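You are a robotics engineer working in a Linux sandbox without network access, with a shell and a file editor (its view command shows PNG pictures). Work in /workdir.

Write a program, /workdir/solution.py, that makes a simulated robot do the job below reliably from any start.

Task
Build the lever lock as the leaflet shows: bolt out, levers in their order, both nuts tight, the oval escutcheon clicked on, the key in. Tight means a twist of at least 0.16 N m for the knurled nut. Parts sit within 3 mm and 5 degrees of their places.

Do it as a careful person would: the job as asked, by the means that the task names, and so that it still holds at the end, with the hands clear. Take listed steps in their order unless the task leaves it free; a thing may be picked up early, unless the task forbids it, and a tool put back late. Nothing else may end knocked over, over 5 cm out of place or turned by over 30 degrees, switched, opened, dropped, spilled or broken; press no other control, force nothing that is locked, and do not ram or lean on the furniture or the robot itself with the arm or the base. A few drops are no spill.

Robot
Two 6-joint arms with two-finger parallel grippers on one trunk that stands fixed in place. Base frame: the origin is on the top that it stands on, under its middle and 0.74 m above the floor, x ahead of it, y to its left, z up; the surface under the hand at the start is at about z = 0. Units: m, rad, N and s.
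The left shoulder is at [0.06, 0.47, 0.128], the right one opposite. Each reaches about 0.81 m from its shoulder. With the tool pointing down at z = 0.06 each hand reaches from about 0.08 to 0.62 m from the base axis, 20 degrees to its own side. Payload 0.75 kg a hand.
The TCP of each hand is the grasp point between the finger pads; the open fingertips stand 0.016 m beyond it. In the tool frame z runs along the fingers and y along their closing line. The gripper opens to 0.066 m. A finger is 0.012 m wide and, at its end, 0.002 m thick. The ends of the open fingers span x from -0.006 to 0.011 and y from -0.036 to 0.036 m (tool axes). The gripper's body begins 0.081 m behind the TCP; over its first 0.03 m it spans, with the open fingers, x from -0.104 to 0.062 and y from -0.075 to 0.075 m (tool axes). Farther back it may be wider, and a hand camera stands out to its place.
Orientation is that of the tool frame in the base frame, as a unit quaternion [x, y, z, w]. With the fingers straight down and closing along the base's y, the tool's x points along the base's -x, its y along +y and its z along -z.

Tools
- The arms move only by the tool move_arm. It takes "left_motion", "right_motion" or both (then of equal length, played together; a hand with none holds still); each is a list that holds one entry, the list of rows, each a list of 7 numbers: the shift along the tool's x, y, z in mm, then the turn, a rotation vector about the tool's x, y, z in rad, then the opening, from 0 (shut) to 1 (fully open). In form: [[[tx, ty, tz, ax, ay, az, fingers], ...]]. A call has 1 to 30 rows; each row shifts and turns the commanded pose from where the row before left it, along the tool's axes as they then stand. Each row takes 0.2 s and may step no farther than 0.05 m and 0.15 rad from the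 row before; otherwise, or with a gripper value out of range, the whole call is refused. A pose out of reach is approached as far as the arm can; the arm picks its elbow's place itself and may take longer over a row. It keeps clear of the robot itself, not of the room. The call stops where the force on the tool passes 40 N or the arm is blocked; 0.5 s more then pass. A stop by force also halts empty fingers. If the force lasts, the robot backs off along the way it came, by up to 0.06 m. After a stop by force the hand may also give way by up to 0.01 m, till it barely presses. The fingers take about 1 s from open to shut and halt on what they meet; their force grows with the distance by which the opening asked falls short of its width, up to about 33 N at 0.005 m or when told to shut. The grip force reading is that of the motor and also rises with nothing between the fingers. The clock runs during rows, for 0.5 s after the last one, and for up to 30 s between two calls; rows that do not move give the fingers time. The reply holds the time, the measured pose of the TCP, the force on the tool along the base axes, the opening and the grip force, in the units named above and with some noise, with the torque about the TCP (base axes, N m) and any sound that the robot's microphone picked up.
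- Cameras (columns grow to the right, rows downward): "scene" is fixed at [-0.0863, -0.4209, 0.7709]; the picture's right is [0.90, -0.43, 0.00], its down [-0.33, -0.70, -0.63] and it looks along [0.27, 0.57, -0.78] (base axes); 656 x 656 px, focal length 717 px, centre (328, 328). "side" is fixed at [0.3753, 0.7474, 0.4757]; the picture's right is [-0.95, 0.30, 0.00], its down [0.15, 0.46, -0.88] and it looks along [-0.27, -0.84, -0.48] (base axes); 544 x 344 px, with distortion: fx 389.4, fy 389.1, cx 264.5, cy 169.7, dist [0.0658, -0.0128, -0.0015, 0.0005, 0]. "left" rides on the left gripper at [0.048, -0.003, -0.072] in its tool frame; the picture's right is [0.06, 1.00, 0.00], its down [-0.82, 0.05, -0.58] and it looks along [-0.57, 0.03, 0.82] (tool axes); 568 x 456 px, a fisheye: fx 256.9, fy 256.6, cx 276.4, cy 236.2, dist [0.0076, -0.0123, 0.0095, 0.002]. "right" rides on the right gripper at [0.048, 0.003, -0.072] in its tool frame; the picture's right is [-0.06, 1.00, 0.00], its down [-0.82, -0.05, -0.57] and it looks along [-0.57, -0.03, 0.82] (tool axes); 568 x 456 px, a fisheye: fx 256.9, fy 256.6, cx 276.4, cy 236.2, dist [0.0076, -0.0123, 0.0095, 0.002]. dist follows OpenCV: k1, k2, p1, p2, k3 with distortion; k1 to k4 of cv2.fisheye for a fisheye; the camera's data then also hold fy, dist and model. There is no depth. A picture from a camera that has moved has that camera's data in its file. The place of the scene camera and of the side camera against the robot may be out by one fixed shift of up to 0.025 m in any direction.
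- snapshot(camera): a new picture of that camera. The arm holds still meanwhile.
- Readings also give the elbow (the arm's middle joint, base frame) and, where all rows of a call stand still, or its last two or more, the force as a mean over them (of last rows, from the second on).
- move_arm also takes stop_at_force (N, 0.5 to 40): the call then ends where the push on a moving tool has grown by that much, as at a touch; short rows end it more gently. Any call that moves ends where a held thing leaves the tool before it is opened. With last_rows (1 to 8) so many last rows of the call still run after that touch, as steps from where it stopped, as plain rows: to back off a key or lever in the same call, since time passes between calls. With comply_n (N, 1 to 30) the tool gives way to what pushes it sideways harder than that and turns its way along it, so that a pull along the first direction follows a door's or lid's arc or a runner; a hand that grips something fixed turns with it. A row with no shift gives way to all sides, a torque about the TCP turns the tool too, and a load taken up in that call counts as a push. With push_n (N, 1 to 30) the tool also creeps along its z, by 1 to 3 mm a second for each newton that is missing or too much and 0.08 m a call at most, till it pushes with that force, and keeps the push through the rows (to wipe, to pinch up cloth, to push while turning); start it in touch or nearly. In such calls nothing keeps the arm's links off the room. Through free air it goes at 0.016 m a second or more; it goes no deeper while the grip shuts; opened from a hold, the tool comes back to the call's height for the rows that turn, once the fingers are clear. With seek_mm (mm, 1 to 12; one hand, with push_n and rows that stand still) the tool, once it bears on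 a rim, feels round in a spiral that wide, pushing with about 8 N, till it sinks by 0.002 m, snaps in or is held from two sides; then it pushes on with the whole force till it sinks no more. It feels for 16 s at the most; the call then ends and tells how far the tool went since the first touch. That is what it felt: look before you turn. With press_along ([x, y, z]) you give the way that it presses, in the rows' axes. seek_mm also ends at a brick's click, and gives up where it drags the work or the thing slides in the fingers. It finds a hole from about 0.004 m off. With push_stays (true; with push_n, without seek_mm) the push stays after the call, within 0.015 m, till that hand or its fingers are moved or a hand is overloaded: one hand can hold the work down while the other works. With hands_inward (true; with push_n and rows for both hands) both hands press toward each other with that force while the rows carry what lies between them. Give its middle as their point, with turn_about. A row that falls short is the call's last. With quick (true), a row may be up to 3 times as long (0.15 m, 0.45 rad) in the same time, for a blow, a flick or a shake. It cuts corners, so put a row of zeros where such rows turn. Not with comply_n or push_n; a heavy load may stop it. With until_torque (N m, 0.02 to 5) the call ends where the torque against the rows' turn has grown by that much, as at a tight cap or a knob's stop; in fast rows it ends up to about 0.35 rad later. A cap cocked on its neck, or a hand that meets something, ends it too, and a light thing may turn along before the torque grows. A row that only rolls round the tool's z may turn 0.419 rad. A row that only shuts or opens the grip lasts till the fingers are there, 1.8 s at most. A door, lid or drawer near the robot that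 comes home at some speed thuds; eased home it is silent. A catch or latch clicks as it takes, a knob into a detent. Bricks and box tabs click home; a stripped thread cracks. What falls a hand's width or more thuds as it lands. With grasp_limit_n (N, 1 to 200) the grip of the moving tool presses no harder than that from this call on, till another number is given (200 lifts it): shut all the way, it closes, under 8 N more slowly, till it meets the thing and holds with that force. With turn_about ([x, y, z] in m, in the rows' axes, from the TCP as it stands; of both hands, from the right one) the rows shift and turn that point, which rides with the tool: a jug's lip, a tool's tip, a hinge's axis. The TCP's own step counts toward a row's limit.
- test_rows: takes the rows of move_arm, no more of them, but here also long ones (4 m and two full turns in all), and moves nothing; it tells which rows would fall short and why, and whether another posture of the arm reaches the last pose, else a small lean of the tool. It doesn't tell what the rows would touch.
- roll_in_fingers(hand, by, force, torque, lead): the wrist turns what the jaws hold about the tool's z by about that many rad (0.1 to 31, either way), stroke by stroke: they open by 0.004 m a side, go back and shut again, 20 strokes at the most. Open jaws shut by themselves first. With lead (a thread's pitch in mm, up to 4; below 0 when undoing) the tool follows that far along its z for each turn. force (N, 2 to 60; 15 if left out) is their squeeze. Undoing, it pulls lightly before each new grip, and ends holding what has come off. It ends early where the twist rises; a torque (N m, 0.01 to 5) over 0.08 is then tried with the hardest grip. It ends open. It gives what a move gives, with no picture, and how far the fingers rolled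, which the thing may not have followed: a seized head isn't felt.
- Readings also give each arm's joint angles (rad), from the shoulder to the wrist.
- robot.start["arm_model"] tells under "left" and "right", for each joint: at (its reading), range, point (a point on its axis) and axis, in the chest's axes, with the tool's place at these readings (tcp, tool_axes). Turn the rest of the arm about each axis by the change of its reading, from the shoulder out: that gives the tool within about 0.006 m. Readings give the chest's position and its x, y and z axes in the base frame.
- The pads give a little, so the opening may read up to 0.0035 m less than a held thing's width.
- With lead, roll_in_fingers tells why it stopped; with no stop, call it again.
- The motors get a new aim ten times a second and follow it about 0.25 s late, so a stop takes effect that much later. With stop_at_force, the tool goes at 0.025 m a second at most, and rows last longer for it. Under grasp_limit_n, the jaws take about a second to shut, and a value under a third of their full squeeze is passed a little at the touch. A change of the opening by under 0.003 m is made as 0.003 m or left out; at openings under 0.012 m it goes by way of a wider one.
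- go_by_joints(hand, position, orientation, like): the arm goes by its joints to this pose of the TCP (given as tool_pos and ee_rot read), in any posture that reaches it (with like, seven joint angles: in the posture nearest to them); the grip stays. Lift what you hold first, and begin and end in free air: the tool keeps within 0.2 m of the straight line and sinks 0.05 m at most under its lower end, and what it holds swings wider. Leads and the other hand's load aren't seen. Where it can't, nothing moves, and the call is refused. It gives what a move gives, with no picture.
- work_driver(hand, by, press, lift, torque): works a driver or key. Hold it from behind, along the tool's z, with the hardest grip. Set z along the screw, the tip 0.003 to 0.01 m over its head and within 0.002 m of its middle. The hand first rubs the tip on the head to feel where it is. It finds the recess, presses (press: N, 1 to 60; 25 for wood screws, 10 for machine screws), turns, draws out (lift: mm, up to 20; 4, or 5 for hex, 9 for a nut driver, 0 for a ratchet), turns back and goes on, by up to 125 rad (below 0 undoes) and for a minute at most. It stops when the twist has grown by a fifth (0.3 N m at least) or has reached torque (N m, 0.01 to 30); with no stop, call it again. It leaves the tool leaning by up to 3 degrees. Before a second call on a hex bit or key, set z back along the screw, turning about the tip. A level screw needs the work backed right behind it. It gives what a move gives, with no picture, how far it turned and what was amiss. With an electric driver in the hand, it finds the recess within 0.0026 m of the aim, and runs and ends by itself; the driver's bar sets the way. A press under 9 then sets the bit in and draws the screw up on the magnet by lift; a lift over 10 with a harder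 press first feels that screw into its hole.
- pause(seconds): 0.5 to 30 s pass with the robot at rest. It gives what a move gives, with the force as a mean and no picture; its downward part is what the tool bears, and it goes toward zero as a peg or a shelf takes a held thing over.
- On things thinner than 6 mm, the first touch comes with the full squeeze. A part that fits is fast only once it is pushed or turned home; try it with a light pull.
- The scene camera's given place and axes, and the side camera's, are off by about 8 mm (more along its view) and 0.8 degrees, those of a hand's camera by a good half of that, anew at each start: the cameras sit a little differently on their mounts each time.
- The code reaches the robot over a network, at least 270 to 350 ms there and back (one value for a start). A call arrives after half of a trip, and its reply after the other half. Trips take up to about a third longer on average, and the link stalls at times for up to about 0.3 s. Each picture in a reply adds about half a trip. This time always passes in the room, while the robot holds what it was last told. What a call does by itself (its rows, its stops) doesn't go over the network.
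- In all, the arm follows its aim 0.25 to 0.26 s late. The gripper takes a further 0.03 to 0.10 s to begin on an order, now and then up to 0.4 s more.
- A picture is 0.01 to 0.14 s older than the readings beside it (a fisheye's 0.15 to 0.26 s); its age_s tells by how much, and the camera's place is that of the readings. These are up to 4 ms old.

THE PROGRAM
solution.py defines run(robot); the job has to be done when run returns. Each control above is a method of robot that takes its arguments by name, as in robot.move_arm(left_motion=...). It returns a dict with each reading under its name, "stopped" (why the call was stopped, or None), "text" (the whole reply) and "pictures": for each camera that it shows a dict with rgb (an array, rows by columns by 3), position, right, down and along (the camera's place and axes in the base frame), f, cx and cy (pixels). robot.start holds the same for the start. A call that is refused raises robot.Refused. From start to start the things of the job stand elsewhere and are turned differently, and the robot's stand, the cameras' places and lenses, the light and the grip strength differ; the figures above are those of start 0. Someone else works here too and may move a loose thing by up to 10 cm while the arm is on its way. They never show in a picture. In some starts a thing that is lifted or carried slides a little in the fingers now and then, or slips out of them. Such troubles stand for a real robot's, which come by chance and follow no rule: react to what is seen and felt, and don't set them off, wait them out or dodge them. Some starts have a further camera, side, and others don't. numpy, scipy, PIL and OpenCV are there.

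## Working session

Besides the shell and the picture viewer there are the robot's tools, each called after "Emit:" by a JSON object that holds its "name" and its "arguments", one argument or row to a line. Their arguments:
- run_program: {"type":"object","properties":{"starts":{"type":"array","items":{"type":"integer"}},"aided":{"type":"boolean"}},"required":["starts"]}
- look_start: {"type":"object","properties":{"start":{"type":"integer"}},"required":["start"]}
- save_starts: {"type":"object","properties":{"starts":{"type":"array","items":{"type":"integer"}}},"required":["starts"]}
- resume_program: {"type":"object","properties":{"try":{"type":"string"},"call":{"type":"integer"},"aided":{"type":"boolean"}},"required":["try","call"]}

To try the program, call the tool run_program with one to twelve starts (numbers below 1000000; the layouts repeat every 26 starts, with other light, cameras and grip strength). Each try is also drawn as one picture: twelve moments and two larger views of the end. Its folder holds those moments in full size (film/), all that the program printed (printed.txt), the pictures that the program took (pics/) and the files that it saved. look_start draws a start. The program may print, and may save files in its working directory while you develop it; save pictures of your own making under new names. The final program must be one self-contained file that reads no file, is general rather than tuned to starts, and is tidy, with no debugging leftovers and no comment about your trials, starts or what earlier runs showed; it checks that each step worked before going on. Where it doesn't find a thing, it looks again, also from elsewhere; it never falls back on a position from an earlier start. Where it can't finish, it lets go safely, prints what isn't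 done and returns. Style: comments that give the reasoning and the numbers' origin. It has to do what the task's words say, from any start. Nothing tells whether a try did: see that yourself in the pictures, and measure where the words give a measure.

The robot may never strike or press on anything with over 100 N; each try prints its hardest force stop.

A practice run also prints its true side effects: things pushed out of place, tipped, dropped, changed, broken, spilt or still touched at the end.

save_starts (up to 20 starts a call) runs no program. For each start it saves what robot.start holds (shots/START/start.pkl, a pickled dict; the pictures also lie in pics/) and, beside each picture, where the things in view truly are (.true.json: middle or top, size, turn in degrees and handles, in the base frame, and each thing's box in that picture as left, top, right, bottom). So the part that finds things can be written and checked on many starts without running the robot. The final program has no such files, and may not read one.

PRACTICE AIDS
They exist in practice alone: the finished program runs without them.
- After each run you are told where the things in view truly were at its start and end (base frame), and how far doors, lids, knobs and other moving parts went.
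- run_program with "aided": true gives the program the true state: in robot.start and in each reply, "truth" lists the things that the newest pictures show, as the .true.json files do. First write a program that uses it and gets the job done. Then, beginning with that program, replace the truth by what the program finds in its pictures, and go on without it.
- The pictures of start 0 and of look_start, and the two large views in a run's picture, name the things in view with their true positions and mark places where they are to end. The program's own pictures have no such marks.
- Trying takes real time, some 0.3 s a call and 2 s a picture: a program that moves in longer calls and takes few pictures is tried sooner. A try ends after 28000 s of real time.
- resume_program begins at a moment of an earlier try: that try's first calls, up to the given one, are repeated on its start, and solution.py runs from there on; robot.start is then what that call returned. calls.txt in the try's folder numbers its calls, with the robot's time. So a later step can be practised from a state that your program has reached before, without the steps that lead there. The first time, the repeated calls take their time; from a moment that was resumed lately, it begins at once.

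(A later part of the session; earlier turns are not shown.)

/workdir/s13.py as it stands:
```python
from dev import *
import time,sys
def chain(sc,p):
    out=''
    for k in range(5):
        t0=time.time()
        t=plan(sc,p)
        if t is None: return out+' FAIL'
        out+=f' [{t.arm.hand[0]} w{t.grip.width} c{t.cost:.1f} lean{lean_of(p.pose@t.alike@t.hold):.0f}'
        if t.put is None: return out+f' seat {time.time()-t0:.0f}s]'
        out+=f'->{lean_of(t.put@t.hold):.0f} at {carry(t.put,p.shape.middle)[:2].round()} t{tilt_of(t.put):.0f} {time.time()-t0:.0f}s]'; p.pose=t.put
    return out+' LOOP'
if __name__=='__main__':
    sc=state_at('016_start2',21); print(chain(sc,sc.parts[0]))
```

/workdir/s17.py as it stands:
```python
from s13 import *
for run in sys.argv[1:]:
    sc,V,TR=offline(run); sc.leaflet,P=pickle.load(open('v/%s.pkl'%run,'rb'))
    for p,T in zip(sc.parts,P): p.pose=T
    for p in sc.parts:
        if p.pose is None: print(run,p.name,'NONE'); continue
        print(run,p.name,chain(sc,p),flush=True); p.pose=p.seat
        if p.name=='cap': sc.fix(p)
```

```bash
cd /workdir && cat src/n_steps.py src/l_finding.py src/z_log.py ex/full.py dev.py
```

```text
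# --------------------------------------------------------------------------------------
# The leaflet's steps
# --------------------------------------------------------------------------------------

TWIST = 0.25                        # N m; 0.16 is asked for, and the reading is good to about 0.05


def check_seat(scene, arm, part, pinned=True):
    """Makes sure that the part is down in its place, or on it if it is not yet `pinned` there;
    if one picture leaves doubt, by more. Gives the pose at which it is seen."""
    seat = min((part.seat @ alike for alike in part.alike), key=lambda T: gap(T, part.pose)[1])
    views = []
    for view in itertools.chain([scene.look(arm)], looks(scene, carry(seat, part.shape.middle), 62)):
        views.append(view)
        found = scene.track(part, views, seat, *((ON_ITS_PINS, 8) if pinned else (ON_A_RIM, 16)))
        part.pose, part.placed = found.pose, found.support > 0.45 and part.is_seated(found.pose, pinned)
        if part.placed:
            part.pose = seat
            return found.pose
        if len(views) == 3:
            break
    raise Trouble("the %s is not down in its place" % part.name)


def place(scene, arm, part):
    """From the hand into the lock. A nut stays in the fingers, on top of its stud."""
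    if arm is None:                 # it seems to have got there by itself
        scene.use(scene.left)
        check_seat(scene, scene.left, part, part.name != "escutcheon")
        return
    seat, drop = lead_in(scene, arm)
    arm.heard = ""
    if part.name == "nut":
        arm.held, part.placed = None, True
        return
    if part.name == "bolt":
        # The levers' gates only go over its stump if it is right out, with its slot's end at the pivot.
        arm.reach(shift(0, 1.2, drop) @ seat @ arm.hold, stride=2, touching=True)
    let_go(scene, arm, 12 if part.name in ("cap", "key") else 3)       # there is little room in the case
    if part.name != "escutcheon":
        check_seat(scene, arm, part)


def screw_down(scene, nut):
    """Rolls the nut down its stud, about six turns, till it holds against the twist and a further
    try gets no farther than the pads slip."""
    arm, width, has_held = scene.left, nut.grips[0].width, False
    for _ in range(6):
        # The hand wanders a little with each stroke, so it is set true on the stud before each call.
        on_stud = shift(z=nut.pose[2, 3] - nut.seat[2, 3]) @ nut.seat
        tool = on_stud @ turn(Z, yaw_of(arm.tool @ DOWN)) @ nut.grips[0].holds[0]
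        if gap(arm.tool, tool)[0] > 10:
            arm.fingers = width + 12
            scene.travel(arm, above(tool, 15))
        if arm.fingers > 0:
            arm.reach(tool, 1.0, stride=4)
        reply = arm.read(scene.robot.roll_in_fingers(hand=arm.hand, by=20, force=15, lead=PITCH, torque=TWIST))
        arm.fingers, arm.slack = arm.opening, np.zeros(6)
        if arm.opening < width + 4:     # a tight nut can lever the fingers off, so that they shut
            arm.grip(width + 12)
        sunk = min(reply["fingers rolled"] * PITCH / (2 * np.pi), on_stud[2, 3] - nut.seat[2, 3])
        found = scene.track(nut, [scene.look(arm)], shift(z=-sunk) @ on_stud, ON_ITS_PINS, 8)
        nut.pose, nut.placed = found.pose, found.support > 0.4
        if not nut.placed:
            raise Trouble("the nut has come off its stud")
        if has_held and reply["fingers rolled"] < 4:
            withdraw(scene, arm)
            arm.grip(WIDEST)
            try:
                return check_seat(scene, arm, nut)
            finally:                # it is on its thread, whatever is seen
                nut.placed = True
        has_held = "torque asked for" in (reply["stopped"] or "")
    raise Trouble("the nut does not come tight")


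def click_on(scene, part):
    """The escutcheon may lie on the rim of its recess, which is only 0.7 mm wider all round. Two
    fingertips, set beside the ends of its slot, rub it in lightly and then press till it snaps."""
    arm = scene.left
    seen = check_seat(scene, arm, part, pinned=False)
    tips = min((downward(0, 0, 3, yaw) @ shift(-PAD, 0, -TIP) for yaw in (90, -90)),
               key=lambda T: strain(arm, part.pose @ T, 30) + gap(part.pose @ T, arm.tool)[1] / 90)
    if "snap" not in arm.heard:
        arm.fingers, on_it = 27, shift(*seen[:2, 3], part.seat[2, 3]) @ turn(Z, yaw_of(seen)) @ tips
        scene.travel(arm, above(on_it, 12))
        scene.look(arm)
        arm.reach(above(on_it, 4), 1.0)
        arm.reach(above(on_it, -1.5), stride=3, touching=True)
        wiggle(arm, part.pose, tips, 3)
        for newtons in (15, 22, 28, 34):
            if "snap" not in arm.heard:
                arm.press(newtons)
        withdraw(scene, arm)
        arm.grip(WIDEST)
    if "snap" not in arm.heard:
        raise Trouble("the escutcheon does not click on")
    check_seat(scene, arm, part)


def assemble(scene, part):
    """One step, taken up again from wherever the part has got to if something goes wrong."""
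    for _ in range(8):
        try:
            for arm in scene.arms if part.upset else ():
                put_away(scene, arm)
            if not part.placed:
                place(scene, fetch(scene, part), part)
            if part.name == "nut":
                screw_down(scene, part)
            if part.name == "escutcheon":
                click_on(scene, part)
            return True
        except Trouble as trouble:
            print("Trouble:", trouble)
            part.upset = True
    return False


def run(robot):
    scene = Scene(robot)
    to_do = list(scene.parts)
    try:
        survey(scene)
        while to_do and assemble(scene, to_do[0]):
            part = to_do.pop(0)
            if part.name == "cap":
                scene.fix(part)
    except (Trouble, robot.Refused) as trouble:
        print("Trouble:", trouble)
    for arm in scene.arms:
        try:
            put_away(scene, arm)
            scene.park(arm)
        except (Trouble, robot.Refused) as trouble:
            print("Trouble:", trouble)
    print("Not done: " + ", ".join(part.name for part in to_do) if to_do else "The lock is built.")

# --------------------------------------------------------------------------------------
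# Finding the parts
# --------------------------------------------------------------------------------------

# From these places (x, y, pitch), 180 mm up, the hand cameras cover the board and its surroundings.
LOOKOUTS = {"right": [(110, -195, 0), (130, -310, 0), (-60, -250, 10)],
            "left": [(140, -10, 0), (140, 170, 0), (-60, 160, 8)]}
PLAUSIBLE = 0.5                     # the least rating at which a part is taken to be there


def look_from(scene, arm, tool):
    """A list with the picture from that pose; an empty one if the hand has no way there."""
    arm.fingers = WIDEST
    try:
        scene.travel(arm, tool)
    except NoWay:
        return []
    return [scene.look(arm)]


def overlook(scene, arm, offset=(0, 0, 0)):
    """Pictures from the arm's lookouts, all shifted by the offset."""
    views = []
    for x, y, pitch in LOOKOUTS[arm.hand]:
        tool = shift(*offset) @ downward(x, y, 180, 0, pitch)
        if strain(arm, tool, 0) < np.inf and scene.relief().rise(tool, (WIDEST,), 9) < -8:
            views += look_from(scene, arm, tool)
    return views


def looks(scene, spot, height):
    """Yields pictures of the spot from that high over it, each from another side."""
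    relief, sides = scene.relief(), []
    for arm in scene.arms:
        options = []
        for yaw, pitch in grid(range(-180, 180, 30), (0, 15, 30), [0])[:, :2]:
            # The camera stands 40 mm aside, as flat metal glares when it is seen from straight above.
            tool = pose(spot) @ downward(0, 0, 0, yaw, pitch) @ shift(-8, 0, -height)
            cost = strain(arm, tool, 0)
            if cost < 6 and relief.rise(tool, (WIDEST,), 9) < -8:
                options.append((cost + pitch / 15 + abs(arm.solve(tool, opening=WIDEST)[5] - arm.q[5]), yaw, tool))
        for _, yaw, tool in sorted(options, key=lambda option: option[0]):
            if all(abs(wrap(yaw - side)) > 75 for side in sides):
                sides.append(yaw)
                yield from look_from(scene, arm, tool)


def search(scene, part, foregrounds, empty=()):
    """Gives the part the likeliest pose in the foregrounds away from the `empty` spots, or none.
    Places at which known things lie are tried last: it may have fallen on one of them."""
    part.pose, best = None, PLAUSIBLE
    relief, things = scene.relief(), scene.things()
    for known in (things, []):
        for spot in candidates(part, *top_view(foregrounds, known), 6):
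            for found in examine(part, spot, foregrounds, relief, things, [])[:1]:
                middle = carry(found.pose, part.shape.middle)
                if found.rating > best and all(np.linalg.norm(middle - other) > 12 for other in empty):
                    part.pose, best = part.levelled(found.pose), found.rating
            if best > (PLAUSIBLE if part.name == "key" else 0.9):
                break
        if part.pose is not None:
            return


def survey(scene):
    """Finds the case, the leaflet and, roughly, all parts. Those that are the most distinct come
    first, so that they are not taken for others."""
    views = []
    for arm in (scene.right, scene.left):
        views += [scene.find_case(arm)] + overlook(scene, arm)
    scene.leaflet = find_leaflet(views)
    foregrounds = [Foreground(view, scene.ground()) for view in views]
    order = ("cap", "lever", "bolt", "escutcheon", "block", "nut", "key", "comb")
    for part in sorted(scene.parts, key=lambda part: order.index(part.name.split()[-1])):
        search(scene, part, foregrounds)


def inspect(scene, part):
    """Looks closely at where the part is thought to be, from more sides till it is clear how it
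    lies. Tells whether it is there."""
    spot, foregrounds, best = carry(part.pose, part.mark), [], None
    for view in itertools.islice(looks(scene, part.middle, 62), 3):
        foregrounds.append(Foreground(view, scene.ground()))
        best, *others = examine(part, spot, foregrounds, scene.relief(part), scene.things(part), [part.pose])
        rival = max((other.rating for other in others if part.apart(other.pose, best.pose)[1] > 30), default=0)
        if best.rating > max(rival + 0.1, PLAUSIBLE + 0.1) or (best.rating < PLAUSIBLE and len(foregrounds) > 1):
            break
    if best is None or best.rating < PLAUSIBLE:
        return False
    part.pose = part.levelled(best.pose)
    return True


def find(scene, part):
    """Makes sure where the part is: by a close look at where it was seen last, else by pictures
    of all round there, else by pictures of the whole table, taken from new places each time."""
    empty = [] if part.pose is None else [part.middle]
    if empty and inspect(scene, part):
        return
    for offset in [None] * len(empty) + [(0, 0, -20), (-35, 40, 0), (30, -45, 20)]:
        if offset is None:
            views = list(itertools.islice(looks(scene, empty[0], 150), 3))
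        else:
            views, empty = [view for arm in (scene.right, scene.left) for view in overlook(scene, arm, offset)], []
        foregrounds = [Foreground(view, scene.ground()) for view in views]
        for _ in range(3 if views else 0):
            search(scene, part, foregrounds, empty)
            if part.pose is None:
                break
            if in_holder(part, part.pose) or inspect(scene, part):
                return
            empty.append(part.middle)
    part.pose = None
    raise Trouble("the %s was not found" % part.name)
import pickle,time,traceback,resource
np.set_printoptions(precision=2, suppress=True, linewidth=170)
LOG=[]; NOTES=[]; CTX={'tag':'','t0':time.time()}
def note(*a):
    s=' '.join(str(x) for x in a); NOTES.append(f"[{len(LOG)}] "+s)
_print=print
def print(*a): note('PRINT',*a); _print(f'[{len(LOG)}]',*a)
class Spy:
    def __init__(s,r): s.r=r; s.start=r.start; s.Refused=r.Refused; s.n=0; CTX['truth']=r.start.get('truth')
    def __getattr__(s,k):
        f=getattr(s.r,k)
        def call(**a):
            t=time.time()
            if t-CTX['t0']>CTX.get('budget',6000): raise RuntimeError('budget')
            rep=f(**a); s.n+=1
            e={kk:v for kk,v in rep.items() if kk!='pictures'}
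            e['pictures']={c:{**p,'rgb':cv2.imencode('.png',p['rgb'])[1]} for c,p in rep['pictures'].items()}
            LOG.append(dict(kind=k,args=a,rep=e,tag=CTX['tag'],t0=t-CTX['t0'],t1=time.time()-CTX['t0']))
            if k=='snapshot': CTX['truth']=rep.get('truth')
            if rep.get('stopped'): note('STOPPED',k,rep['stopped'])
            if rep.get('heard'): note('HEARD',rep['heard'])
            if k=='roll_in_fingers': note('rolled',rep.get('fingers rolled'),rep.get('strokes'))
            if 'push_n' in a: note('push',a['push_n'],rep['left_tool_pos'],rep['left_mean force'])
            return rep
        return call
def true_of(part):
    n={'bolt':'lock bolt','cap':'lock cap','nut':'knurled nut','escutcheon':'oval escutcheon','key':'six-lever key'}.get(part.name,part.name.replace(' lever','-tipped lever'))
    T=[t for t in (CTX['truth'] or []) if t['name']==n]
    if not T or 'C' not in CTX: return None
    for t in CTX['truth']:
        if t['name']=='lever lock case': CTX['C']=np.r_[np.array(t['centre'][:2])*1000,12]; CTX['Cy']=wrap(t['yaw']+90)
    a=CTX.get('Cy',0); a=a if abs(a)<20 else 0
    return [(turn(Z,-a)[:3,:3]@(np.array(t['centre'])*1000-CTX['C']),wrap(t['yaw']+90-a),t['tilt']) for t in T]
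def tr(part,T):
    ts=true_of(part)
    if not ts or T is None: return ''
    m=carry(T,part.shape.middle); t=min(ts,key=lambda t:np.linalg.norm(t[0]-m))
    return f"| err {np.round(m-t[0],1)} yaw {wrap(yaw_of(T)-t[1]):.1f} tilt {tilt_of(T):.1f}/{t[2]}"
def where(part): return 'None' if part.pose is None else f'{np.round(part.middle,1)} y{yaw_of(part.pose):.0f} t{tilt_of(part.pose):.0f}'
def hook(cls,name,after,before=None):
    f=getattr(cls,name) if isinstance(cls,type) else cls[name]
    def g(*a,**k):
        if before: before(*a,**k)
        r=f(*a,**k)
        if after: after(r,*a,**k)
        return r
    if isinstance(cls,type): setattr(cls,name,g)
    else: cls[name]=g
G=globals()
def _look(view,scene,arm):
    LOG[-1].update(cam=view.pose.copy(),tool=arm.tool,opening=arm.opening,hand=arm.hand,mount=arm.mount,q=arm.q.copy(),parts=[None if p.pose is None else p.pose.copy() for p in scene.parts],fits=[],leaflet=scene.leaflet,state=arm.state.copy(),hold=arm.hold if arm.held else None)
hook(Scene,'look',_look); hook(Scene,'find_case',_look)
_learn=Arm.learn
def learn(arm,view,world):
    T=arm.tool; _learn(arm,view,world); note(f'  world {world.support:.2f} n{world.count:.0f} jump',as_step(inverse(T)@arm.tool))
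Arm.learn=learn
def keep(scene,part,T,s):
    for e in LOG[::-1]:
        if 'fits' in e: e['fits'].append((scene.parts.index(part),T.copy(),s)); break
def _track(f,scene,part,view,guess,*a,**k):
    keep(scene,part,f.pose,f.support)
    note(f'  track {part.name} {f.support:.2f} n{f.count:.0f} d',as_step(inverse(guess)@f.pose),tr(part,f.pose))
hook(Scene,'track',_track)
_fit=fit
def fit(*a,**k):
    f=_fit(*a,**k); CTX.setdefault('fits',[]).append(f); del CTX['fits'][:-20]; return f
def _hand(r,scene,arm):
    p=arm.held; f=[f for f in CTX['fits'] if f.pose is p.pose][0]; keep(scene,p,p.pose,f.support)
    note(f'  hand {p.name} {f.support:.2f} n{f.count:.0f}','SLID' if arm.anchor is not CTX['anchor'] else '','d',as_step(inverse(CTX['hold'])@arm.hold),'seat',as_step(inverse(p.seat)@p.pose),tr(p,p.pose))
hook(G,'check_hand',_hand,lambda scene,arm:CTX.update(hold=arm.hold,anchor=arm.anchor))
def _examine(fs,part,spot,F,*a):
    note(f'  examine {part.name} at',np.round(spot),len(F),[(float(round(f.rating,2)),int(tilt_of(f.pose))) for f in fs[:4]],tr(part,fs[0].pose if fs else None))
hook(G,'examine',_examine)
hook(G,'search',lambda r,scene,part,*a:note('search',part.name,where(part)))
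hook(G,'inspect',lambda r,scene,part:(note('inspect',part.name,r,where(part)),r and keep(scene,part,part.pose,1)))
_rate=rate
def rate(*a):
    f=_rate(*a); CTX['rating']=f.rating; return f
hook(G,'check_place',lambda r,scene,arm,part,first:first and note(f'  rating {CTX["rating"]:.2f}'))
hook(G,'plan',lambda t,scene,part:note('take None') if t is None else note('take',t.arm.hand,f'{t.cost:.1f} lean {lean_of(part.pose@t.alike@t.hold):.0f}',as_step(t.hold),t.opening,None if t.put is None else as_step(t.put),f'{time.time()-CTX["tp"]:.1f}s'),lambda *a:CTX.update(tp=time.time()))
hook(G,'seating',None)
for _n in ('pick','set_down','lead_in','wiggle','check_seat','screw_down','click_on','put_away','find'): hook(G,_n,None,lambda *a,_n=_n,**k:note('--',_n))
def _assemble(scene,part):
    CTX['tag']=part.name; note('=====',part.name,int(time.time()-CTX['t0']),'s')
    if len(LOG): open('notes.txt','w').write('\n'.join(NOTES)+'\n')
hook(G,'assemble',None,_assemble)
_follow=Arm.follow
def follow(arm,path,*a,**k):
    q0=arm.q.copy(); s0=arm.slack.copy(); r=_follow(arm,path,*a,**k); T=arm.tool_at(path[-1]); A=arm.tool
    LOG[-1].update(q0=q0,goal=np.array(path[-1]),q1=arm.q.copy(),band=arm.band.copy(),slack0=s0,touching=k.get('touching',False),hand=arm.hand)
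    note(f'move {gap(arm.tool_at(q0),T)[0]:.1f} miss',A[:3,3]-T[:3,3],f'{gap(A,T)[1]:.2f}deg F',LOG[-1]['rep'][arm.hand+'_wrist_force'],f'open {arm.opening:.1f}'); return r
Arm.follow=follow
hook(Arm,'grip',lambda r,arm,o:note('grip',round(o,1),f'-> {arm.opening:.1f}',LOG[-1]['rep'][arm.hand+'_finger_force']))
hook(Arm,'press',lambda r,arm,n:note('push',n,arm.tool[:3,3],LOG[-1]['rep'].get('left_mean force')))
work=run
def run(robot):
    spy=Spy(robot); t=CTX['t0']=time.time()
    C=[t for t in robot.start.get('truth') or [] if t['name']=='lever lock case']
    if C: CTX['C']=np.r_[np.array(C[0]['centre'][:2])*1000,12]
    try: work(spy)
    except Exception as e: note(traceback.format_exc()); _print('budget' if str(e)=='budget' else traceback.format_exc()[-700:])
    finally:
        pickle.dump(LOG,open('log.pkl','wb')); open('notes.txt','w').write('\n'.join(NOTES)+'\n'); _print('calls',len(LOG),'secs',int(time.time()-t),'MB',resource.getrusage(0).ru_maxrss//1024)
def work(robot):
    scene = Scene(robot); survey(scene); bad=[]
    for part in scene.parts:
        ok=assemble(scene, part)
        if not ok:
            bad.append(part.name)
            for arm in scene.arms: put_away(scene, arm)
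        if part.name=='cap':
            if not ok: break
            scene.fix(part)
    for arm in scene.arms:
        put_away(scene, arm); scene.park(arm)
    print('BAD',bad)
import pickle,glob,sys,os
_src=sorted(glob.glob('/workdir/src/[a-y]_*.py'))
for _f in _src: exec(compile(open(_f).read(),_f,'exec'))
from mont import mont
from logs import pics,bgr
np.set_printoptions(precision=2, suppress=True, linewidth=170)
def rect(v,T,x0,x1,y0,y1,sc=8,grid=10):
    """top view of plane z=0 of frame T; picture up = +x, left = +y"""
    xs=np.arange(x1,x0,-1/sc); ys=np.arange(y1,y0,-1/sc)
    P=np.stack([*np.meshgrid(xs,ys,indexing='ij'),np.zeros((len(xs),len(ys)))],-1)
    im=v.sample(v.rgb,v.project(carry(T,P)),cv2.INTER_CUBIC)
    im=np.ascontiguousarray(np.clip(im,0,255).astype(np.uint8)[:,:,::-1])
    if grid:
        o=im.copy()
        for x in np.arange(np.ceil(x0/grid)*grid,x1,grid):
            r=int(round((x1-x)*sc)); cv2.line(o,(0,r),(im.shape[1],r),(0,0,255),1); cv2.putText(im,str(int(x)),(0,r-2),0,0.45,(255,255,0),1)
        for y in np.arange(np.ceil(y0/grid)*grid,y1,grid):
            c=int(round((y1-y)*sc)); cv2.line(o,(c,0),(c,im.shape[0]),(0,0,255),1); cv2.putText(im,str(int(y)),(c+2,12),0,0.45,(255,255,0),1)
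        im=cv2.addWeighted(im,0.7,o,0.3,0)
    return im
def overlay(v,items,sc=3,crop=None,rot=True,pad=15):
    im=cv2.resize(np.clip(v.rgb,0,255).astype(np.uint8)[:,:,::-1],None,fx=sc,fy=sc,interpolation=cv2.INTER_CUBIC)
    allp=[]
    cols=[(0,0,255),(255,0,255),(0,255,0),(255,255,0),(0,255,255)]
    for k,(sh,T) in enumerate(items):
        s=sh.seen_from(carry(inverse(T),v.eye))
        uv=v.project(carry(T,sh.points[s]))
        if k==0: allp=uv
        for u in uv: cv2.circle(im,tuple(int(round(c*4)) for c in np.clip((u+0.5)*sc-0.5,-1e4,1e4)),4,cols[k%5],-1,cv2.LINE_AA,2)
    if crop is True:
        lo=np.maximum(allp.min(0)-pad,0);hi=allp.max(0)+pad; crop=(lo[0],lo[1],hi[0],hi[1])
    if crop is not None:
        x0,y0,x1,y1=[int(c*sc) for c in crop]; im=im[y0:y1,x0:x1]
    return cv2.rotate(im,cv2.ROTATE_180) if rot else im
def zoom(v,crop,sc=4,grid=20):
    x0,y0,x1,y1=crop
    im=cv2.resize(np.clip(v.rgb[y0:y1,x0:x1],0,255).astype(np.uint8)[:,:,::-1],None,fx=sc,fy=sc,interpolation=cv2.INTER_CUBIC)
    for x in range(-(-x0//grid)*grid,x1,grid):
        c=int((x-x0+0.5)*sc); cv2.putText(im,str(x),(c+2,12),0,0.45,(255,255,0),1)
        for y in range(-(-y0//grid)*grid,y1,grid):
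            r=int((y-y0+0.5)*sc); cv2.drawMarker(im,(c,r),(0,0,255),cv2.MARKER_CROSS,7)
    for y in range(-(-y0//grid)*grid,y1,grid):
        cv2.putText(im,str(y),(0,int((y-y0+0.5)*sc)-2),0,0.45,(255,255,0),1)
    return im
def dark_mask(v,th=62):
    """crude finger mask for offline work"""
    g=cv2.GaussianBlur(v.rgb,(0,0),1.0)
    m=((g.max(2)<th)&((g[...,1]-g[...,0])<4)).astype(np.uint8)
    m=cv2.morphologyEx(m,cv2.MORPH_OPEN,np.ones((5,5),np.uint8))
    n,l=cv2.connectedComponents(m)
    keep=set(l[:,0])|set(l[:,-1])|set(l[-1]); keep.discard(0)
    return np.isin(l,list(keep))
def common_mask(V,th=0.85):
    med=np.percentile(np.array([v.rgb.max(2) for v in V]),75,axis=0)
    m=(med<75).astype(np.uint8)
    m=cv2.dilate(m,np.ones((7,7),np.uint8))
    for v in V: v.free[m>0]=0
def bundle(make,params,free,obs,rounds=(2,1.5,1.5),fixpose=False,verbose=True,psig=3.0,slack=None,skip=()):
    """make(params,counts)->Shape ; obs: list of [view,T,others]; refines params[free] and each T"""
    p0=dict(params); params=dict(params); glare=np.zeros(len(obs)); T0=[o[1].copy() for o in obs]
    for reach in rounds:
        S=make(params,None)
        dS=[]
        for k in free:
            q=dict(params); q[k]+=0.02; dS.append((make(q,S.counts).points-S.points)/0.02)
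        dS=np.array(dS).reshape(len(free),len(S.points),3)
        tr=[]
        for v,T,oth in obs:
            idx,px,n,w=v.outline(S,T,oth); off,f,sg=v.trace(px,n,reach)
            tr.append((idx,n,(px*n).sum(1)+off,w*f,sg))
        dp=np.zeros(len(free)); N=len(free)+7*len(obs)
        for it in range(5):
            H=np.zeros((N,N)); g=np.zeros(N); rms=[]
            pts=S.points+np.tensordot(dp,dS,1)
            for j,(o,(idx,n,aim,w,sg)) in enumerate(zip(obs,tr)):
                v,T,_=o; P=pts[idx]; at=v.project(carry(T,P))
                ac=np.stack([((v.project(carry(T,P+0.05*a))-at)*n).sum(1) for a in (X,Y,Z)],1)/0.05
                J=np.c_[(dS[:,idx]*ac).sum(2).T,ac,np.radians(np.cross(P,ac)),-sg]
                r=aim-(at*n).sum(1)+glare[j]*sg
                ww=w/(1+(r/(0.3*reach+0.1))**2)**2
                ii=np.r_[np.arange(len(free)),len(free)+7*j+np.arange(7)]
                H[np.ix_(ii,ii)]+=J.T@(J*ww[:,None]); g[ii]+=J.T@(ww*r)
                sl=np.r_[[1e-3]*6 if fixpose else (slack if slack is not None else [50]*6),0.4]
                jj=ii[-7:]; H[jj,jj]+=1/sl**2; g[jj]-=np.r_[as_step(inverse(T0[j])@T),glare[j]]/sl**2
                rms.append(np.sqrt((ww*r*r).sum()/max(ww.sum(),1e-6)))
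            for i,k in enumerate(free):
                H[i,i]+=1/psig**2; g[i]-=(params[k]+dp[i]-p0[k])/psig**2
            st=np.linalg.solve(H,g); dp+=st[:len(free)]
            for j,o in enumerate(obs):
                s=st[len(free)+7*j:][:7]; o[1]=o[1]@as_pose(s[:6]); glare[j]+=s[6]
        for i,k in enumerate(free): params[k]+=dp[i]
    sg=np.sqrt(np.diag(np.linalg.inv(H)))
    if verbose:
        print(' '.join(f"{k}={params[k]:.2f}({sg[i]:.2f})" for i,k in enumerate(free)))
        print('rms',np.array(rms),'glare',glare)
    return params
def tool(rep,h='left'): return pose(1000*np.array(rep[h+'_tool_pos']),Rotation.from_quat(rep[h+'_ee_rot']).as_matrix())
def joints(rep,h='left'): return np.array(rep[h+'_joint angles'])[MOVING]
def startof(s): return pickle.load(open(f'/workdir/shots/{s}/start.pkl','rb'))
def plot(series,size=(560,380),title=''):
    """series: list of (x,y) arrays"""
    im=np.full((size[1],size[0],3),255,np.uint8); xs=np.concatenate([s[0] for s in series]); ys=np.concatenate([s[1] for s in series])
    x0,x1,y0,y1=xs.min(),xs.max(),np.nanmin(ys),np.nanmax(ys); x1+=1e-9; y1+=1e-9
    f=lambda x,y:(int(45+(x-x0)/(x1-x0)*(size[0]-55)),int(size[1]-25-(y-y0)/(y1-y0)*(size[1]-50)))
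    def ticks(a,b):
        st=10**np.floor(np.log10((b-a)/4)); st*=[m for m in (1,2,5,10) if (b-a)/st/m<9][0]; return np.arange(np.ceil(a/st)*st,b,st)
    for t in ticks(x0,x1): cv2.line(im,f(t,y0),f(t,y1),(220,220,220)); cv2.putText(im,'%g'%round(t,6),(f(t,y0)[0]-10,size[1]-8),0,.4,(0,0,0))
    for t in ticks(y0,y1): cv2.line(im,f(x0,t),f(x1,t),(220,220,220)); cv2.putText(im,'%g'%round(t,6),(2,f(x0,t)[1]+4),0,.4,(0,0,0))
    for k,(x,y) in enumerate(series):
        c=[(200,0,0),(0,0,220),(0,150,0),(180,0,180),(0,150,200),(0,0,0)][k%6]
        for i in range(len(x)):
            cv2.circle(im,f(x[i],y[i]),2,c,-1)
            if i: cv2.line(im,f(x[i-1],y[i-1]),f(x[i],y[i]),c,1,cv2.LINE_AA)
    cv2.putText(im,title,(50,15),0,.5,(0,0,0)); return im
def handviews(run,hand=None,pick=None):
    """calibrated views: returns list of (tag,hand,view,last,mount); view.pose = read tool @ true mount"""
    P=pics(run); M={}; out=[]
    for c in ('left','right'):
        Q=[p for p in P if p[1]==c and p[3][c+'_opening']>0.045]
        fs=[]
        for tag,_,p,last in Q[::max(1,len(Q)//4)]:
            v=View(p); f=find_fingers(v,tool(last,c),last[c+'_opening']*1000); fs.append((f.support,inverse(f.pose)@v.pose))
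        if fs: M[c]=max(fs,key=lambda x:x[0])[1]
    for i,(tag,c,p,last) in enumerate(P):
        if c not in M or (hand and c!=hand) or (pick is not None and i not in pick): continue
        v=View(p); v.given=v.pose; T=tool(last,c); v.pose=T@M[c]; blank_fingers(v,T,last[c+'_opening']*1000)
        out.append((tag,c,v,last,M[c]))
    return out
def log(run):
    if isinstance(run,int): run=os.path.basename(sorted(glob.glob('/workdir/runs/%03d_*'%run))[0])
    return pickle.load(open(f'/workdir/runs/{run}/log.pkl','rb'))
def viewof(e):
    (c,p),=e['rep']['pictures'].items()
    v=View({**p,'rgb':cv2.imdecode(p['rgb'],1)})
    if 'cam' in e: v.pose=e['cam'].copy(); blank_fingers(v,e['tool'],e['opening'])
    return v
def img(v,sc=1): return cv2.rotate(cv2.resize(v.rgb.astype(np.uint8)[:,:,::-1],None,fx=sc,fy=sc,interpolation=cv2.INTER_CUBIC),cv2.ROTATE_180)
KIT=kit(); WORLD=Shape(fixture_prisms()+board_prisms())
def show(e,sc=2,crop=None,world=False):
    v=viewof(e); items=[(KIT[i].shape,T) for i,T,s in e.get('fits',[])]
    if world or not items: items.append((WORLD,np.eye(4)))
    return overlay(v,items,sc,crop,pad=40)
def views(run): return [(e,viewof(e)) for e in log(run) if 'cam' in e]
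NAMES={'bolt':'lock bolt','cap':'lock cap','nut':'knurled nut','escutcheon':'oval escutcheon','key':'six-lever key'}
def tname(n): return NAMES.get(n,n.replace(' lever','-tipped lever'))
def truths(L):
    """name -> list of (centre in world, yaw, tilt), first seen in the log"""
    T={}
    for e in L:
        for t in e['rep'].get('truth') or []:
            l=T.setdefault(t['name'],[])
            if (t['name']=='knurled nut' and all(np.linalg.norm(np.array(t['centre'])-u['centre'])>0.01 for u in l)) or not l: l.append(t)
    C=np.r_[np.array(T['lever lock case'][0]['centre'][:2])*1000,12]
    return {n:[(np.array(t['centre'])*1000-C,wrap(t['yaw']+90),t.get('tilt',0)) for t in l] for n,l in T.items()}
def crop_at(v,P,r=30,size=240):
    u=v.project(P); d=np.linalg.norm(P-v.eye); k=r*257/d
    if not v.is_free(u[None])[0]: return None
    M=np.array([[-2*k/size,0,u[0]+k],[0,-2*k/size,u[1]+k]])
    return cv2.warpAffine(v.rgb.astype(np.uint8)[:,:,::-1].copy(),M,(size,size),flags=cv2.INTER_CUBIC|cv2.WARP_INVERSE_MAP)
RUNS=[f'013_start{s}' for s in range(6)]+[f'014_start{s}' for s in (6,13,15,18,19,20,21,28,29,30)]
class FakeRobot:
    def __init__(s,n): s.start=startof(n if os.path.exists(f'/workdir/shots/{n}') else n%26)
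def offline(run):
    L=log(run); n=int(run.split('start')[1]); sc=Scene(FakeRobot(n)); V=[(e,viewof(e)) for e in L if 'cam' in e]
    for a in sc.arms:
        E=[e for e,v in V if e['hand']==a.hand]
        if E: e=E[0]; a.mount=e['mount']; a.state[:3]=0; 
    C=np.array((211,80,12) if n%26 in (0,1,6,10,11,13,20,22,23,24) else (261,130,12))
    for a in sc.arms: a.state[:3]=-C
    return sc,V,truths(L)
def state_at(run,n,L=None):
    """the Scene as it was at call number n (1-based, as in the notes)"""
    L=L or log(run); s=int(run.split('start')[1]); sc=Scene(FakeRobot(s))
    for e in L[:n]:
        if 'cam' in e:
            a=sc.left if e['hand']=='left' else sc.right
            a.mount=e['mount']; a.state=e['state'].copy(); a.q_seen=e['q'].copy(); sc.leaflet=e['leaflet']
            for p,T in zip(sc.parts,e['parts']): p.pose=None if T is None else T.copy()
            for i,T,_ in e['fits']: sc.parts[i].pose=T.copy()
        if 'left_tool_pos' in e['rep']:
            for a in sc.arms: a.read(e['rep'])
    return sc
```

```bash
cd /workdir && sed -i 's/p.pose=t.put/p.pose=t.ends/' s13.py && ls v/014_*.pkl && (timeout 560 python3 s17.py 014_start13 014_start15 > o1 2>&1 & timeout 560 python3 s17.py 014_start18 014_start19 > o2 2>&1; wait; cat o1 o2)
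```

```text
v/014_start13.pkl
v/014_start15.pkl
v/014_start18.pkl
v/014_start19.pkl
v/014_start20.pkl
v/014_start21.pkl
v/014_start28.pkl
v/014_start29.pkl
v/014_start30.pkl
v/014_start6.pkl
Traceback (most recent call last):
  File "/workdir/s17.py", line 7, in <module>
    print(run,p.name,chain(sc,p),flush=True); p.pose=p.seat
                     ~~~~~^^^^^^
  File "/workdir/s13.py", line 7, in chain
    t=plan(sc,p)
  File "/workdir/src/k_planning.py", line 149, in plan
    for brink in [np.eye(4)] + part.brinks * (tilt_of(rest) < 1):
                               ~~~~~~~~~~~~^~~~~~~~~~~~~~~~~~~~~
TypeError: can't multiply sequence by non-int of type 'numpy.bool'
Traceback (most recent call last):
  File "/workdir/s17.py", line 7, in <module>
    print(run,p.name,chain(sc,p),flush=True); p.pose=p.seat
                     ~~~~~^^^^^^
  File "/workdir/s13.py", line 7, in chain
    t=plan(sc,p)
  File "/workdir/src/k_planning.py", line 149, in plan
    for brink in [np.eye(4)] + part.brinks * (tilt_of(rest) < 1):
                               ~~~~~~~~~~~~^~~~~~~~~~~~~~~~~~~~~
TypeError: can't multiply sequence by non-int of type 'numpy.bool'
```

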